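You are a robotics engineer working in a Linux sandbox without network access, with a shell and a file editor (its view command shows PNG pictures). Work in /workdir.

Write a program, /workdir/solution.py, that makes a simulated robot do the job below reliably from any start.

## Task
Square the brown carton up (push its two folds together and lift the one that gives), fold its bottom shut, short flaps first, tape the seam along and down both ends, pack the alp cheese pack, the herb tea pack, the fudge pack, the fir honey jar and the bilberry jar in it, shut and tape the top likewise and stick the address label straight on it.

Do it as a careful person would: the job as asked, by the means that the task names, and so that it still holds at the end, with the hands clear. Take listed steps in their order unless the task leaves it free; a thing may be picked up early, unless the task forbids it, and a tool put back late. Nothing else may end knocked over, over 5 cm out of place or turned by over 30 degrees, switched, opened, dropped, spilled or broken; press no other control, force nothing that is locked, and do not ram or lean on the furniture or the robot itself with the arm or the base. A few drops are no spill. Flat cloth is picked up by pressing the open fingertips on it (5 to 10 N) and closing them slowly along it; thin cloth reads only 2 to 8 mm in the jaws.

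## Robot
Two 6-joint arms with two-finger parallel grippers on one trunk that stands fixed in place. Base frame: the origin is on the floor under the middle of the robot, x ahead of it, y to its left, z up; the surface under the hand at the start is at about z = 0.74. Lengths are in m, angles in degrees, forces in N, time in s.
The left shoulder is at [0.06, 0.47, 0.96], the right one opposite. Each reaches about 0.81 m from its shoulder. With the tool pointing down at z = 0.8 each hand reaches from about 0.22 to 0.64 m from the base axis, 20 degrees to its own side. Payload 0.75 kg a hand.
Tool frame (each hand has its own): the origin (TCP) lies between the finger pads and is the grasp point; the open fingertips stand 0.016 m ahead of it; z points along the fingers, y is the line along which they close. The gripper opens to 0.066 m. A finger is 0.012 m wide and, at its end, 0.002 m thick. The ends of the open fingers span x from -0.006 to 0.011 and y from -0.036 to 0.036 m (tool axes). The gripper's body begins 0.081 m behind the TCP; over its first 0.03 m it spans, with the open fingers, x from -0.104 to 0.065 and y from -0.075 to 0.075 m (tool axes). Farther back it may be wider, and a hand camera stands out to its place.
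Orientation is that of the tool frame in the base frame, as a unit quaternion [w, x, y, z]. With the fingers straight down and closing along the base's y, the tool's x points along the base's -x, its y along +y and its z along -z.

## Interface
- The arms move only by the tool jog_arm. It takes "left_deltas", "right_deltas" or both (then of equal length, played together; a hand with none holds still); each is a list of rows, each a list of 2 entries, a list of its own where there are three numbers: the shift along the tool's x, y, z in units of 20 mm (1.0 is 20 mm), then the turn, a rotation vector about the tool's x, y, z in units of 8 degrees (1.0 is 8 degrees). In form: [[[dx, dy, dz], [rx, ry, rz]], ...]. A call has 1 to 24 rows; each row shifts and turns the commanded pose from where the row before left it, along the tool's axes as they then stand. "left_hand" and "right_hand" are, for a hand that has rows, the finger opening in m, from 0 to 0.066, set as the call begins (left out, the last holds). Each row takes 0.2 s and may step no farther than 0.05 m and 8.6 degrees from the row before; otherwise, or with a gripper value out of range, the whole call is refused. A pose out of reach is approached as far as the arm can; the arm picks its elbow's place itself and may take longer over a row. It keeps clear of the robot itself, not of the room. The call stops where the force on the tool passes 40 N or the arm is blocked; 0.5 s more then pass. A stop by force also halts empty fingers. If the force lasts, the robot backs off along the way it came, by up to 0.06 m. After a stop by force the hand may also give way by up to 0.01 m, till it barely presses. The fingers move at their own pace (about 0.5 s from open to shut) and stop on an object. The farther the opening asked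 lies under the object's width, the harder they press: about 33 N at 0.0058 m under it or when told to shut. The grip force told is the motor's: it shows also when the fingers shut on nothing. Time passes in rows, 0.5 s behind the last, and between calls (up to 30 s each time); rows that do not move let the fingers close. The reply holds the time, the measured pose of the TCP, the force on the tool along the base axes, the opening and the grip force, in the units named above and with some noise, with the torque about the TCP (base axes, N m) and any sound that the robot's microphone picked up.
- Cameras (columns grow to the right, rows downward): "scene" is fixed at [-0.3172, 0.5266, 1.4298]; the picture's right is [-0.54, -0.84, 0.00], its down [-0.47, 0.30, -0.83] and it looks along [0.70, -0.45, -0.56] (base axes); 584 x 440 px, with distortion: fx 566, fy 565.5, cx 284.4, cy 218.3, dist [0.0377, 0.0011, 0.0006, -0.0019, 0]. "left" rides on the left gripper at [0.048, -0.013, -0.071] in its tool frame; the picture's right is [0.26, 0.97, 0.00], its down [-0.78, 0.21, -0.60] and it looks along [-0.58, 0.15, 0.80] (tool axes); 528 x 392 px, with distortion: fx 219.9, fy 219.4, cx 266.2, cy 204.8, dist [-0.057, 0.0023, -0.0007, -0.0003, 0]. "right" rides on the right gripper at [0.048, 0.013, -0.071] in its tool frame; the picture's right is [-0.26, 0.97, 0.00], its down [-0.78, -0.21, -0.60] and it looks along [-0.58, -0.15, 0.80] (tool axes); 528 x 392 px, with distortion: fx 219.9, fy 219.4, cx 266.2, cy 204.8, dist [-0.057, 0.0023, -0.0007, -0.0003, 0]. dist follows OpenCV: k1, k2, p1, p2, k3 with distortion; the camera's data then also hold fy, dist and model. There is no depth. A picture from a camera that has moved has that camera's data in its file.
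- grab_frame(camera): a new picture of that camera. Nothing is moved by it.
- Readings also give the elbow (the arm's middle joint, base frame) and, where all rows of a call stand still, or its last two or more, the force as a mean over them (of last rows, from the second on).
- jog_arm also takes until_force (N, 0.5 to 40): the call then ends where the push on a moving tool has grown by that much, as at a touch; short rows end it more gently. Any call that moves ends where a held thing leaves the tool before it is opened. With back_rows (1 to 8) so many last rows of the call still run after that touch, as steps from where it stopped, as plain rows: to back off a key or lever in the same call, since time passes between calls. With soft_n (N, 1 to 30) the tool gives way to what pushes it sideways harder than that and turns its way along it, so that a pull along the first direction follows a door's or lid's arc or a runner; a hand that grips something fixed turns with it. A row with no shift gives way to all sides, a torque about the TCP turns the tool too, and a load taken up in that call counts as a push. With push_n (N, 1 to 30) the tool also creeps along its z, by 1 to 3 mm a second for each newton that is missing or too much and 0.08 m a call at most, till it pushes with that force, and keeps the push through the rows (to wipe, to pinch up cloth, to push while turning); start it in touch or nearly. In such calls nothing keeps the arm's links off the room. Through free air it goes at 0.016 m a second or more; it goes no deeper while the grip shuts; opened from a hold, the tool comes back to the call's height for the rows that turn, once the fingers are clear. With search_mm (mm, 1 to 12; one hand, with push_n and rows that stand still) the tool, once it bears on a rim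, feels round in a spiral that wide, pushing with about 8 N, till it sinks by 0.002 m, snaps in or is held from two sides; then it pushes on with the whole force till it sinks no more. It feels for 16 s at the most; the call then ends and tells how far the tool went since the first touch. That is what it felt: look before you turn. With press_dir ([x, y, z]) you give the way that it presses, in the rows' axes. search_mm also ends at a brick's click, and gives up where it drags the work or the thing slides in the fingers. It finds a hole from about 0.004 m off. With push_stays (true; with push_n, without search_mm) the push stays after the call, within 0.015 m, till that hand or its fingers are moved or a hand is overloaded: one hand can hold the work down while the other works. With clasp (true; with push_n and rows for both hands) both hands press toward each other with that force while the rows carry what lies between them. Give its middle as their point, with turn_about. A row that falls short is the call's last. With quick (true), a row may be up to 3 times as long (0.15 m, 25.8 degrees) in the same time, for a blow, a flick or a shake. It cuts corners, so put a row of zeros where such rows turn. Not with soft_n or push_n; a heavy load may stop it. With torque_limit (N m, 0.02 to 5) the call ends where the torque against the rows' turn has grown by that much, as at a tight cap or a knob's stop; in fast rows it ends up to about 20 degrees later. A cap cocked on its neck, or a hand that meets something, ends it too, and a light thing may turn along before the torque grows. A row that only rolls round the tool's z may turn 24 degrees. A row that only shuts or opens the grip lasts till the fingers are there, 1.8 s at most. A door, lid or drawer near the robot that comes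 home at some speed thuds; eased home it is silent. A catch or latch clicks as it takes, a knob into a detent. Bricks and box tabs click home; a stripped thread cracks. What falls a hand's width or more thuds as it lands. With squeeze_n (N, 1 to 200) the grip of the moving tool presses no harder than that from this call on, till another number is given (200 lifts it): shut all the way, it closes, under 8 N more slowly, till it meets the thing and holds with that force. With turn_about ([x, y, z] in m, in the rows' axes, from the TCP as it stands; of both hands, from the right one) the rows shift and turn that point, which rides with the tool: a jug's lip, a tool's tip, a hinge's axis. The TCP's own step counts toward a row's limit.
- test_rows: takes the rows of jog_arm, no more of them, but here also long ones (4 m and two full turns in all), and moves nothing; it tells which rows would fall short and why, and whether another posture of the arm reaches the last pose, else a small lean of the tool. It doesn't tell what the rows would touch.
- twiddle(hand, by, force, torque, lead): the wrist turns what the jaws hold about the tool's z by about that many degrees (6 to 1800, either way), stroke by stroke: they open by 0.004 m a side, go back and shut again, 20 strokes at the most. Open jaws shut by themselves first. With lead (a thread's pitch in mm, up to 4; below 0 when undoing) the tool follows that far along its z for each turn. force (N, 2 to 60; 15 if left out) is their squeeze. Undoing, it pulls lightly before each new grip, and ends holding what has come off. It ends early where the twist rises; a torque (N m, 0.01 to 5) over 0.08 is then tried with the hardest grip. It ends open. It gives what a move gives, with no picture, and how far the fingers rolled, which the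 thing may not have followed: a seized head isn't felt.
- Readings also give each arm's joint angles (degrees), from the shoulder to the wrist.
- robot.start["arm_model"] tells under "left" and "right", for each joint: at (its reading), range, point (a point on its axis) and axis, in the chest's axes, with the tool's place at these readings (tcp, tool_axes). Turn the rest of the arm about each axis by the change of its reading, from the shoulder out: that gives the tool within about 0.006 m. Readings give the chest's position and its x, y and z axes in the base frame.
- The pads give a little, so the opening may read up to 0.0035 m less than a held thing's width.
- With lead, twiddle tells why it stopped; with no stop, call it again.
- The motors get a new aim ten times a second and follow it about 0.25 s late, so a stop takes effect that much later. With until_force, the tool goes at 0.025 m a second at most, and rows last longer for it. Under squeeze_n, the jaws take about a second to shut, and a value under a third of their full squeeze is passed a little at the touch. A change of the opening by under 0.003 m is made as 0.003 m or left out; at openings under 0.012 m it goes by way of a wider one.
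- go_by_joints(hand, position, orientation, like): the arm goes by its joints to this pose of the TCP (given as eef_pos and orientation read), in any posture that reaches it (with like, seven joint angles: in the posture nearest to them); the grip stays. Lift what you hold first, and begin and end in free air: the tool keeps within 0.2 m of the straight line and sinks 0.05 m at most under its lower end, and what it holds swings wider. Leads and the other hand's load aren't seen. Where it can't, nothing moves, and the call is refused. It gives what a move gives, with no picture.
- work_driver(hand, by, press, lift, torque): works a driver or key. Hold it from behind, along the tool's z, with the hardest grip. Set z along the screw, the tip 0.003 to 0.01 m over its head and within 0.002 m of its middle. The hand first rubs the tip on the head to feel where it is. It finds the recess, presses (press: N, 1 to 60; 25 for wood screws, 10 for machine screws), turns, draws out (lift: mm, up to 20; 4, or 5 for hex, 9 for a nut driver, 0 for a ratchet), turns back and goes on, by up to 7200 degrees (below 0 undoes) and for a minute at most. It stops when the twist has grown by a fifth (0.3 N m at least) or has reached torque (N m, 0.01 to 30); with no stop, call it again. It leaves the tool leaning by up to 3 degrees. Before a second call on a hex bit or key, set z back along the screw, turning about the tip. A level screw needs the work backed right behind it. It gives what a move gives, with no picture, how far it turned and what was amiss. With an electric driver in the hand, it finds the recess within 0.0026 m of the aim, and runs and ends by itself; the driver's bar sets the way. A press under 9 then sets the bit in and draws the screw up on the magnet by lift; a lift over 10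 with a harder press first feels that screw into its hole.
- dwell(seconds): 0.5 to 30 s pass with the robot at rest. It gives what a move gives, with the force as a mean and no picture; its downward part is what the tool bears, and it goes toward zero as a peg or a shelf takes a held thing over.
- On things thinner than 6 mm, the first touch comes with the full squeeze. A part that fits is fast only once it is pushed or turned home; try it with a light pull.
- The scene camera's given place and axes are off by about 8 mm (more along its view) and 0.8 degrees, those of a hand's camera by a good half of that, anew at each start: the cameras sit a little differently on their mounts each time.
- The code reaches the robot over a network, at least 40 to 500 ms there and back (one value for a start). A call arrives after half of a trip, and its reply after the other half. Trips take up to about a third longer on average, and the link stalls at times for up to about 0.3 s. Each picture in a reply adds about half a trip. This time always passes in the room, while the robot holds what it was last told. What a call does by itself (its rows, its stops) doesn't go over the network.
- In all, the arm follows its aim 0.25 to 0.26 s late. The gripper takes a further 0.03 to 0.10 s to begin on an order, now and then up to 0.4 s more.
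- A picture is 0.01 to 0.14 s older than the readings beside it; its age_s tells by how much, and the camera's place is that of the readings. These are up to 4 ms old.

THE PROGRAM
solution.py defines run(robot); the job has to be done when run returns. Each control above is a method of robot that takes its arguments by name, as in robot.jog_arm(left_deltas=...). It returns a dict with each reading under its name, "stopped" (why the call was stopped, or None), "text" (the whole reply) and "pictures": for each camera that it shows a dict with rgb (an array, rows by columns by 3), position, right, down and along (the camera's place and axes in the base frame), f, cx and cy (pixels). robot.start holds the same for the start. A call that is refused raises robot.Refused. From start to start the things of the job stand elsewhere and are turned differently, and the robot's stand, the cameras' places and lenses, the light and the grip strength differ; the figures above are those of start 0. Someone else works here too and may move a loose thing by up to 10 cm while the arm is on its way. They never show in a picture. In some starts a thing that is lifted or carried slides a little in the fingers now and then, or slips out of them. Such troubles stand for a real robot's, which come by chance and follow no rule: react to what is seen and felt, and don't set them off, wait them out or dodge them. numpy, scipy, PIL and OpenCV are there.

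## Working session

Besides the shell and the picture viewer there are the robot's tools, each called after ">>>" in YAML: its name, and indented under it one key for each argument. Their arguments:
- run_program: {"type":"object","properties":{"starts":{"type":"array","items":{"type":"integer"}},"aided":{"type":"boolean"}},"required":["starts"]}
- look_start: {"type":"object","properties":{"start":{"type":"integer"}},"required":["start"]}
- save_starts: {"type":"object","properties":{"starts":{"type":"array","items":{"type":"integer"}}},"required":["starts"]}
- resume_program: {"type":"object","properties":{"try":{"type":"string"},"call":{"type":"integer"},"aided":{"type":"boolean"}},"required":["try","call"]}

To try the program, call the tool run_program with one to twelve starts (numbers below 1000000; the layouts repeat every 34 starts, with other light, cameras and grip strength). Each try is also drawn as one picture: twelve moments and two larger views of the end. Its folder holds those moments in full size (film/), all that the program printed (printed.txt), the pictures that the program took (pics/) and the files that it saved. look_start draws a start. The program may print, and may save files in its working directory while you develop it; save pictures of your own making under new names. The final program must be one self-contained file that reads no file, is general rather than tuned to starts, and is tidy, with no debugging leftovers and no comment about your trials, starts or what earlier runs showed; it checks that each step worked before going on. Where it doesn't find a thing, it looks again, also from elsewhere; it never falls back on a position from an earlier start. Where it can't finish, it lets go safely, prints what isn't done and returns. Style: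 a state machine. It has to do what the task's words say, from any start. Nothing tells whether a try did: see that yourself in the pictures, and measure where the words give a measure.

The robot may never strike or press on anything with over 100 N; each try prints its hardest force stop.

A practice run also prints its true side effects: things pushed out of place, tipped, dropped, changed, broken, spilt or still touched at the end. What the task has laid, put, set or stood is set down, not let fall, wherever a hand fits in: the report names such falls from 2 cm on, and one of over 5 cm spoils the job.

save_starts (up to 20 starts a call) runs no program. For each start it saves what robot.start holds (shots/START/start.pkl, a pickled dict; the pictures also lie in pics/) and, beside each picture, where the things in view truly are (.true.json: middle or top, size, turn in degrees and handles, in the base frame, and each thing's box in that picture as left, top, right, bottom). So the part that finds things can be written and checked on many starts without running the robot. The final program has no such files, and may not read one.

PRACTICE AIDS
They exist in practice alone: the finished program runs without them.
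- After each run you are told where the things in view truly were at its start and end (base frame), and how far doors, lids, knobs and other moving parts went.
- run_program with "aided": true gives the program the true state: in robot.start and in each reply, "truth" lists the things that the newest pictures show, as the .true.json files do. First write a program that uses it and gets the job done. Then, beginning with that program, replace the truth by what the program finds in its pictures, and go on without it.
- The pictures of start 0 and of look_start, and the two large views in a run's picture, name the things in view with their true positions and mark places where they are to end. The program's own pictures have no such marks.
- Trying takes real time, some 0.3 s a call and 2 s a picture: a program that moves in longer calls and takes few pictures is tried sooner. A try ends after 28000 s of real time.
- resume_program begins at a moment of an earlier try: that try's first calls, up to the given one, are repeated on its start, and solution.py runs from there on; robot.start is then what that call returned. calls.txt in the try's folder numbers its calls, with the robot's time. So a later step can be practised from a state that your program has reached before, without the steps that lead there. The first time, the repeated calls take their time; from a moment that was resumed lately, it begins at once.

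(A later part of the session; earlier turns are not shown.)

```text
truly, at the start (base frame, m): brown carton middle [0.418, 0.085, 0.742], turned -90.0 degrees; alp cheese pack middle [0.353, 0.302, 0.761], turned 19.0 degrees; brown carton inside top [0.368, 0.085, 0.828], turned -90.0 degrees; herb tea pack middle [0.52, 0.42, 0.762], turned -135.0 degrees; fudge pack middle [0.486, 0.273, 0.756], turned 155.0 degrees; fir honey jar middle [0.382, 0.494, 0.764], turned -117.0 degrees; bilberry jar middle [0.268, 0.436, 0.764], turned 41.0 degrees; address label middle [0.393, -0.45, 0.815], turned -90.0 degrees; brown carton back bottom flap middle [0.319, -0.085, 0.752], turned to 0.0 degrees (shut 90.0, open 0.0); brown carton front bottom flap middle [0.319, 0.085, 0.742], turned to 0.0 degrees (shut 90.0, open 0.0); brown carton back wall middle [0.418, -0.085, 0.752], turned to 178.0 degrees (shut 90.0, open 0.0); brown carton left bottom flap middle [0.323, 0.12, 0.749], turned to 0.0 degrees (shut 90.0, open 0.0); brown carton left wall middle [0.418, 0.12, 0.749], turned to 2.0 degrees (shut 90.0, open 0.0); brown carton back top flap middle [0.517, -0.085, 0.752], turned to 0.0 degrees (shut 90.0, open 0.0); brown carton front top flap middle [0.517, 0.085, 0.742], turned to 0.0 degrees (shut 90.0, open 0.0); brown carton left top flap middle [0.513, 0.12, 0.749], turned to 0.0 degrees (shut 90.0, open 0.0)
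truly, at the end (base frame, m): brown carton middle [0.39, 0.053, 0.797], turned -27.0 degrees; address label middle [0.332, -0.06, 0.855], turned 63.0 degrees; label feeder middle [0.419, -0.451, 0.777], turned -89.0 degrees; red tape gun middle [0.448, -0.295, 0.769], turned 5.0 degrees; brown carton back top flap middle [0.333, -0.065, 0.853], turned to 90.2 degrees (shut 90.0, open 0.0); brown carton back wall middle [0.313, -0.103, 0.797], turned to 90.6 degrees (shut 90.0, open 0.0); brown carton right top flap middle [0.422, -0.061, 0.849], turned to 89.9 degrees (shut 90.0, open 0.0); brown carton right wall middle [0.461, -0.08, 0.797], turned to 89.4 degrees (shut 90.0, open 0.0); brown carton front top flap middle [0.37, 0.014, 0.853], turned to 90.2 degrees (shut 90.0, open 0.0); brown carton left top flap middle [0.281, 0.01, 0.849], turned to 89.9 degrees (shut 90.0, open 0.0); brown carton left wall middle [0.242, 0.029, 0.797], turned to 89.4 degrees (shut 90.0, open 0.0)
truly, parts that move: brown carton back bottom flap turns from 90 (shut) to 0 (open) degrees: 0 at the start, -2.5 to 90.3 on the way, 90 at the end; brown carton front bottom flap turns from 90 (shut) to 0 (open) degrees: 0 at the start, 0 to 90.3 on the way, 90 at the end; brown carton back wall turns from 90 (shut) to 0 (open) degrees: 178 at the start, 45 to 178 on the way, 90.6 at the end; brown carton left bottom flap turns from 90 (shut) to 0 (open) degrees: 0 at the start, 0 to 148 on the way, 89.8 at the end; brown carton left wall turns from 90 (shut) to 0 (open) degrees: 2 at the start, 2 to 135 on the way, 89.4 at the end; brown carton back top flap turns from 90 (shut) to 0 (open) degrees: 0 at the start, -85.1 to 90.3 on the way, 90.2 at the end; brown carton front top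 flap turns from 90 (shut) to 0 (open) degrees: 0 at the start, -81.4 to 90.3 on the way, 90.2 at the end; brown carton left top flap turns from 90 (shut) to 0 (open) degrees: 0 at the start, -85.8 to 127 on the way, 89.9 at the end

start 173: the program ran to its end; ended at 1139 s after 670 calls; force stops 0; side effects: none; picture: runs/100_start173/film.png
truly, at the start (base frame, m): alp cheese pack middle [0.333, 0.167, 0.761], turned 174.0 degrees; brown carton inside top [0.418, -0.015, 0.828], turned -90.0 degrees; herb tea pack middle [0.388, 0.36, 0.762], turned 97.0 degrees; fudge pack middle [0.648, 0.151, 0.756], turned 177.0 degrees; fir honey jar middle [0.596, 0.253, 0.764], turned 78.0 degrees; bilberry jar middle [0.526, 0.28, 0.764], turned 0.0 degrees; address label middle [0.443, -0.55, 0.815], turned -90.0 degrees; brown carton front bottom flap middle [0.369, -0.015, 0.742], turned to 0.0 degrees (shut 90.0, open 0.0); brown carton back bottom flap middle [0.369, -0.185, 0.752], turned to 0.0 degrees (shut 90.0, open 0.0); brown carton left bottom flap middle [0.373, 0.02, 0.749], turned to 0.0 degrees (shut 90.0, open 0.0); brown carton right bottom flap middle [0.373, -0.22, 0.745], turned to -0.0 degrees (shut 90.0, open 0.0); brown carton back wall middle [0.468, -0.185, 0.752], turned to 178.0 degrees (shut 90.0, open 0.0); brown carton left wall middle [0.468, 0.02, 0.749], turned to 2.0 degrees (shut 90.0, open 0.0); brown carton right wall middle [0.468, -0.22, 0.745], turned to 2.0 degrees (shut 90.0, open 0.0); brown carton left top flap middle [0.563, 0.02, 0.749], turned to 0.0 degrees (shut 90.0, open 0.0); brown carton front top flap middle [0.567, -0.015, 0.742], turned to 0.0 degrees (shut 90.0, open 0.0)
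truly, at the end (base frame, m): brown carton middle [0.336, -0.136, 0.881], turned -19.0 degrees; alp cheese pack middle [0.347, 0.22, 0.761], turned -150.0 degrees; brown carton inside top [0.365, -0.054, 0.931], turned -19.0 degrees; herb tea pack middle [0.388, 0.36, 0.762], turned 97.0 degrees; fudge pack middle [0.547, 0.44, 0.756], turned -90.0 degrees; fir honey jar middle [0.596, 0.253, 0.764], turned 78.0 degrees; bilberry jar middle [0.526, 0.28, 0.764], turned 0.0 degrees; address label middle [0.443, -0.55, 0.815], turned -90.0 degrees; brown carton front bottom flap middle [0.35, -0.096, 0.937], turned to 90.2 degrees (shut 90.0, open 0.0); label feeder middle [0.469, -0.55, 0.777], turned -90.0 degrees; brown carton right bottom flap middle [0.443, -0.08, 0.933], turned to 90.0 degrees (shut 90.0, open 0.0); brown carton front top flap middle [0.336, -0.136, 0.783], turned to 0.6 degrees (shut 90.0, open 0.0); brown carton right wall middle [0.483, -0.095, 0.881], turned to 87.7 degrees (shut 90.0, open 0.0); red tape gun middle [0.564, -0.404, 0.769], turned -7.0 degrees; brown carton left bottom flap middle [0.293, -0.031, 0.933], turned to 90.0 degrees (shut 90.0, open 0.0); brown carton back bottom flap middle [0.385, -0.015, 0.937], turned to 90.3 degrees (shut 90.0, open 0.0)
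truly, parts that move: brown carton front bottom flap turns from 90 (shut) to 0 (open) degrees: 0 at the start, 0 to 90.3 on the way, 90.2 at the end; brown carton back bottom flap turns from 90 (shut) to 0 (open) degrees: 0 at the start, -2.6 to 90.3 on the way, 90.3 at the end; brown carton left bottom flap turns from 90 (shut) to 0 (open) degrees: 0 at the start, 0 to 146.9 on the way, 90 at the end; brown carton right bottom flap turns from 90 (shut) to 0 (open) degrees: -0 at the start, -0 to 147.7 on the way, 90 at the end; brown carton back wall turns from 90 (shut) to 0 (open) degrees: 178 at the start, 45 to 178 on the way, 92.3 at the end; brown carton left wall turns from 90 (shut) to 0 (open) degrees: 2 at the start, 2 to 135 on the way, 87.7 at the end; brown carton right wall turns from 90 (shut) to 0 (open) degrees: 2 at the start, 2 to 91 on the way, 87.7 at the end; brown carton left top flap turns from 90 (shut) to 0 (open) degrees: 0 at the start, 0 to 0 on the way, -0 at the end

start 175: the program ran to its end; ended at 1370 s after 771 calls; force stops 0; side effects: none; picture: runs/100_start175/film.png
truly, at the start (base frame, m): brown carton middle [0.368, 0.135, 0.742], turned -90.0 degrees; alp cheese pack middle [0.296, 0.422, 0.761], turned -92.0 degrees; brown carton inside top [0.318, 0.135, 0.828], turned -90.0 degrees; herb tea pack middle [0.541, 0.388, 0.762], turned -117.0 degrees; fudge pack middle [0.36, 0.332, 0.756], turned -168.0 degrees; fir honey jar middle [0.348, 0.546, 0.764], turned -177.0 degrees; bilberry jar middle [0.218, 0.499, 0.764], turned -15.0 degrees; address label middle [0.343, -0.4, 0.815], turned -90.0 degrees; brown carton back bottom flap middle [0.269, -0.035, 0.752], turned to 0.0 degrees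 (shut 90.0, open 0.0); brown carton front bottom flap middle [0.269, 0.135, 0.742], turned to 0.0 degrees (shut 90.0, open 0.0); brown carton back wall middle [0.368, -0.035, 0.752], turned to 178.0 degrees (shut 90.0, open 0.0); brown carton left bottom flap middle [0.273, 0.17, 0.749], turned to 0.0 degrees (shut 90.0, open 0.0); brown carton left wall middle [0.368, 0.17, 0.749], turned to 2.0 degrees (shut 90.0, open 0.0); brown carton back top flap middle [0.467, -0.035, 0.752], turned to 0.0 degrees (shut 90.0, open 0.0); brown carton front top flap middle [0.467, 0.135, 0.742], turned to 0.0 degrees (shut 90.0, open 0.0); brown carton left top flap middle [0.463, 0.17, 0.749], turned to 0.0 degrees (shut 90.0, open 0.0)
truly, at the end (base frame, m): brown carton middle [0.385, 0.061, 0.797], turned -26.0 degrees; address label middle [0.333, -0.054, 0.855], turned 63.0 degrees; label feeder middle [0.369, -0.4, 0.777], turned -90.0 degrees; red tape gun middle [0.391, -0.24, 0.769], turned 2.0 degrees; brown carton back wall middle [0.312, -0.096, 0.797], turned to 91.0 degrees (shut 90.0, open 0.0); brown carton back top flap middle [0.33, -0.058, 0.853], turned to 90.2 degrees (shut 90.0, open 0.0); brown carton right top flap middle [0.419, -0.052, 0.849], turned to 89.9 degrees (shut 90.0, open 0.0); brown carton front top flap middle [0.366, 0.022, 0.853], turned to 90.2 degrees (shut 90.0, open 0.0); brown carton right wall middle [0.458, -0.071, 0.797], turned to 89.0 degrees (shut 90.0, open 0.0); brown carton left top flap middle [0.278, 0.017, 0.849], turned to 89.9 degrees (shut 90.0, open 0.0); brown carton left wall middle [0.238, 0.035, 0.797], turned to 89.0 degrees (shut 90.0, open 0.0)
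truly, parts that move: brown carton back bottom flap turns from 90 (shut) to 0 (open) degrees: 0 at the start, -2.6 to 90.3 on the way, 90 at the end; brown carton front bottom flap turns from 90 (shut) to 0 (open) degrees: 0 at the start, -1.5 to 90.3 on the way, 90 at the end; brown carton back wall turns from 90 (shut) to 0 (open) degrees: 178 at the start, 45 to 178 on the way, 91 at the end; brown carton left bottom flap turns from 90 (shut) to 0 (open) degrees: 0 at the start, 0 to 139.4 on the way, 89.7 at the end; brown carton left wall turns from 90 (shut) to 0 (open) degrees: 2 at the start, 2 to 135 on the way, 89 at the end; brown carton back top flap turns from 90 (shut) to 0 (open) degrees: 0 at the start, -80.1 to 90.3 on the way, 90.2 at the end; brown carton front top flap turns from 90 (shut) to 0 (open) degrees: 0 at the start, -84 to 90.3 on the way, 90.2 at the end; brown carton left top flap turns from 90 (shut) to 0 (open) degrees: 0 at the start, -88 to 127.1 on the way, 89.9 at the end

start 177: the program ran to its end; ended at 1188 s after 776 calls; force stops 0; side effects: none; picture: runs/100_start177/film.png
truly, at the start (base frame, m): brown carton middle [0.444, 0.122, 0.742], turned -85.0 degrees; alp cheese pack middle [0.327, 0.489, 0.761], turned 155.0 degrees; brown carton inside top [0.394, 0.117, 0.828], turned -85.0 degrees; herb tea pack middle [0.355, 0.345, 0.762], turned 125.0 degrees; fudge pack middle [0.512, 0.517, 0.756], turned -175.0 degrees; fir honey jar middle [0.497, 0.349, 0.764], turned 45.0 degrees; bilberry jar middle [0.249, 0.34, 0.764], turned 5.0 degrees; address label middle [0.255, -0.421, 0.815], turned -99.0 degrees; brown carton back bottom flap middle [0.361, -0.057, 0.752], turned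 to 0.0 degrees (shut 90.0, open 0.0); brown carton back wall middle [0.46, -0.048, 0.752], turned to 178.0 degrees (shut 90.0, open 0.0); brown carton front bottom flap middle [0.345, 0.112, 0.742], turned to 0.0 degrees (shut 90.0, open 0.0); brown carton left bottom flap middle [0.346, 0.147, 0.749], turned to 0.0 degrees (shut 90.0, open 0.0); brown carton left wall middle [0.44, 0.156, 0.749], turned to 2.0 degrees (shut 90.0, open 0.0); brown carton back top flap middle [0.558, -0.038, 0.752], turned to 0.0 degrees (shut 90.0, open 0.0); brown carton front top flap middle [0.542, 0.131, 0.742], turned to 0.0 degrees (shut 90.0, open 0.0); brown carton left top flap middle [0.535, 0.165, 0.749], turned to 0.0 degrees (shut 90.0, open 0.0)
truly, at the end (base frame, m): brown carton middle [0.401, 0.049, 0.797], turned -26.0 degrees; address label middle [0.345, -0.066, 0.855], turned 62.0 degrees; label feeder middle [0.281, -0.425, 0.777], turned -99.0 degrees; red tape gun middle [0.447, -0.257, 0.769], turned 1.0 degrees; brown carton back wall middle [0.327, -0.108, 0.797], turned to 90.7 degrees (shut 90.0, open 0.0); brown carton back top flap middle [0.346, -0.069, 0.853], turned to 90.2 degrees (shut 90.0, open 0.0); brown carton right top flap middle [0.434, -0.064, 0.849], turned to 90.0 degrees (shut 90.0, open 0.0); brown carton front top flap middle [0.382, 0.01, 0.853], turned to 90.2 degrees (shut 90.0, open 0.0); brown carton right wall middle [0.474, -0.082, 0.797], turned to 89.3 degrees (shut 90.0, open 0.0); brown carton left top flap middle [0.293, 0.005, 0.849], turned to 90.0 degrees (shut 90.0, open 0.0); brown carton left wall middle [0.254, 0.023, 0.797], turned to 89.3 degrees (shut 90.0, open 0.0)
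truly, parts that move: brown carton back bottom flap turns from 90 (shut) to 0 (open) degrees: 0 at the start, -2.5 to 90.3 on the way, 90 at the end; brown carton back wall turns from 90 (shut) to 0 (open) degrees: 178 at the start, 45 to 178 on the way, 90.7 at the end; brown carton front bottom flap turns from 90 (shut) to 0 (open) degrees: 0 at the start, 0 to 90.3 on the way, 90 at the end; brown carton left bottom flap turns from 90 (shut) to 0 (open) degrees: 0 at the start, 0 to 147.5 on the way, 89.8 at the end; brown carton left wall turns from 90 (shut) to 0 (open) degrees: 2 at the start, 2 to 135 on the way, 89.3 at the end; brown carton back top flap turns from 90 (shut) to 0 (open) degrees: 0 at the start, -87.5 to 90.3 on the way, 90.2 at the end; brown carton front top flap turns from 90 (shut) to 0 (open) degrees: 0 at the start, -78.9 to 90.3 on the way, 90.2 at the end; brown carton left top flap turns from 90 (shut) to 0 (open) degrees: 0 at the start, -84.1 to 123.6 on the way, 90 at the end

start 178: the program ran to its end; ended at 1433 s after 856 calls; force stops 0; side effects: none; picture: runs/100_start178/film.png
truly, at the start (base frame, m): brown carton middle [0.307, -0.055, 0.742], turned -59.0 degrees; alp cheese pack middle [0.343, 0.34, 0.761], turned 3.0 degrees; brown carton inside top [0.265, -0.081, 0.828], turned -59.0 degrees; herb tea pack middle [0.582, 0.154, 0.762], turned -50.0 degrees; fudge pack middle [0.334, 0.189, 0.756], turned 69.0 degrees; fir honey jar middle [0.227, 0.194, 0.764], turned -135.0 degrees; bilberry jar middle [0.426, 0.223, 0.764], turned -172.0 degrees; address label middle [0.289, -0.568, 0.815], turned -72.0 degrees; brown carton back wall middle [0.395, -0.201, 0.752], turned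 to 178.0 degrees (shut 90.0, open 0.0); brown carton right wall middle [0.413, -0.231, 0.745], turned to 2.0 degrees (shut 90.0, open 0.0); brown carton back bottom flap middle [0.31, -0.252, 0.752], turned to 0.0 degrees (shut 90.0, open 0.0); brown carton back top flap middle [0.479, -0.15, 0.752], turned to 0.0 degrees (shut 90.0, open 0.0); brown carton right bottom flap middle [0.331, -0.28, 0.745], turned to -0.0 degrees (shut 90.0, open 0.0); brown carton left wall middle [0.289, -0.025, 0.749], turned to 2.0 degrees (shut 90.0, open 0.0); brown carton front bottom flap middle [0.222, -0.106, 0.742], turned to 0.0 degrees (shut 90.0, open 0.0); brown carton front top flap middle [0.392, -0.004, 0.742], turned to 0.0 degrees (shut 90.0, open 0.0)
truly, at the end (base frame, m): brown carton middle [0.404, 0.048, 0.797], turned -26.0 degrees; address label middle [0.351, -0.06, 0.855], turned -115.0 degrees; label feeder middle [0.313, -0.56, 0.777], turned -72.0 degrees; red tape gun middle [0.485, -0.376, 0.769], turned -6.0 degrees; brown carton back wall middle [0.33, -0.109, 0.797], turned to 91.0 degrees (shut 90.0, open 0.0); brown carton back top flap middle [0.349, -0.07, 0.853], turned to 90.2 degrees (shut 90.0, open 0.0); brown carton right top flap middle [0.437, -0.065, 0.849], turned to 89.9 degrees (shut 90.0, open 0.0); brown carton right wall middle [0.476, -0.084, 0.797], turned to 89.0 degrees (shut 90.0, open 0.0); brown carton front top flap middle [0.385, 0.01, 0.853], turned to 90.2 degrees (shut 90.0, open 0.0); brown carton left top flap middle [0.296, 0.005, 0.849], turned to 89.9 degrees (shut 90.0, open 0.0); brown carton back bottom flap middle [0.349, -0.07, 0.742], turned to 90.0 degrees (shut 90.0, open 0.0); brown carton left wall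 middle [0.257, 0.023, 0.797], turned to 89.0 degrees (shut 90.0, open 0.0)
truly, parts that move: brown carton back wall turns from 90 (shut) to 0 (open) degrees: 178 at the start, 45 to 178 on the way, 91 at the end; brown carton right wall turns from 90 (shut) to 0 (open) degrees: 2 at the start, 2 to 135 on the way, 89 at the end; brown carton back bottom flap turns from 90 (shut) to 0 (open) degrees: 0 at the start, -2.5 to 90.3 on the way, 90 at the end; brown carton back top flap turns from 90 (shut) to 0 (open) degrees: 0 at the start, -80.6 to 90.3 on the way, 90.2 at the end; brown carton right bottom flap turns from 90 (shut) to 0 (open) degrees: -0 at the start, -0 to 148.3 on the way, 89.7 at the end; brown carton left wall turns from 90 (shut) to 0 (open) degrees: 2 at the start, 2 to 91.3 on the way, 89 at the end; brown carton front bottom flap turns from 90 (shut) to 0 (open) degrees: 0 at the start, -0.5 to 90.3 on the way, 90 at the end; brown carton front top flap turns from 90 (shut) to 0 (open) degrees: 0 at the start, -86.5 to 90.3 on the way, 90.2 at the end

start 179: the program ran to its end; ended at 1458 s after 786 calls; force stops 0; side effects: none; picture: runs/100_start179/film.png
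truly, at the start (base frame, m): brown carton middle [0.418, -0.015, 0.742], turned -90.0 degrees; alp cheese pack middle [0.494, 0.385, 0.761], turned 29.0 degrees; brown carton inside top [0.368, -0.015, 0.828], turned -90.0 degrees; herb tea pack middle [0.403, 0.2, 0.762], turned -87.0 degrees; fudge pack middle [0.558, 0.196, 0.756], turned 147.0 degrees; fir honey jar middle [0.381, 0.362, 0.764], turned 6.0 degrees; bilberry jar middle [0.274, 0.344, 0.764], turned 80.0 degrees; address label middle [0.393, -0.55, 0.815], turned -90.0 degrees; brown carton left bottom flap middle [0.323, 0.02, 0.749], turned to 0.0 degrees (shut 90.0, open 0.0); brown carton front bottom flap middle [0.319, -0.015, 0.742], turned to 0.0 degrees (shut 90.0, open 0.0); brown carton left wall middle [0.418, 0.02, 0.749], turned to 2.0 degrees (shut 90.0, open 0.0); brown carton left top flap middle [0.513, 0.02, 0.749], turned to 0.0 degrees (shut 90.0, open 0.0); brown carton back bottom flap middle [0.319, -0.185, 0.752], turned to 0.0 degrees (shut 90.0, open 0.0); brown carton back wall middle [0.418, -0.185, 0.752], turned to 178.0 degrees (shut 90.0, open 0.0); brown carton front top flap middle [0.517, -0.015, 0.742], turned to 0.0 degrees (shut 90.0, open 0.0); brown carton back top flap middle [0.517, -0.185, 0.752], turned to 0.0 degrees (shut 90.0, open 0.0)
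truly, at the end (base frame, m): brown carton middle [0.392, 0.055, 0.797], turned -26.0 degrees; address label middle [0.336, -0.058, 0.855], turned 62.0 degrees; red tape gun middle [0.445, -0.391, 0.769], turned -7.0 degrees; label feeder middle [0.419, -0.55, 0.777], turned -90.0 degrees; brown carton back wall middle [0.317, -0.102, 0.797], turned to 90.3 degrees (shut 90.0, open 0.0); brown carton back top flap middle [0.336, -0.063, 0.853], turned to 90.2 degrees (shut 90.0, open 0.0); brown carton right top flap middle [0.426, -0.058, 0.849], turned to 90.0 degrees (shut 90.0, open 0.0); brown carton right wall middle [0.464, -0.076, 0.797], turned to 89.7 degrees (shut 90.0, open 0.0); brown carton front top flap middle [0.373, 0.016, 0.853], turned to 90.2 degrees (shut 90.0, open 0.0); brown carton left top flap middle [0.284, 0.011, 0.849], turned to 90.0 degrees (shut 90.0, open 0.0)
truly, parts that move: brown carton left bottom flap turns from 90 (shut) to 0 (open) degrees: 0 at the start, 0 to 139.3 on the way, 89.8 at the end; brown carton front bottom flap turns from 90 (shut) to 0 (open) degrees: 0 at the start, -1.4 to 90.3 on the way, 90 at the end; brown carton left wall turns from 90 (shut) to 0 (open) degrees: 2 at the start, 2 to 135 on the way, 89.7 at the end; brown carton left top flap turns from 90 (shut) to 0 (open) degrees: 0 at the start, -84.5 to 127 on the way, 90 at the end; brown carton back bottom flap turns from 90 (shut) to 0 (open) degrees: 0 at the start, -2.5 to 90.3 on the way, 90 at the end; brown carton back wall turns from 90 (shut) to 0 (open) degrees: 178 at the start, 45 to 178 on the way, 90.3 at the end; brown carton front top flap turns from 90 (shut) to 0 (open) degrees: 0 at the start, -82.1 to 90.3 on the way, 90.2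 at the end; brown carton back top flap turns from 90 (shut) to 0 (open) degrees: 0 at the start, -84.4 to 90.3 on the way, 90.2 at the end
```

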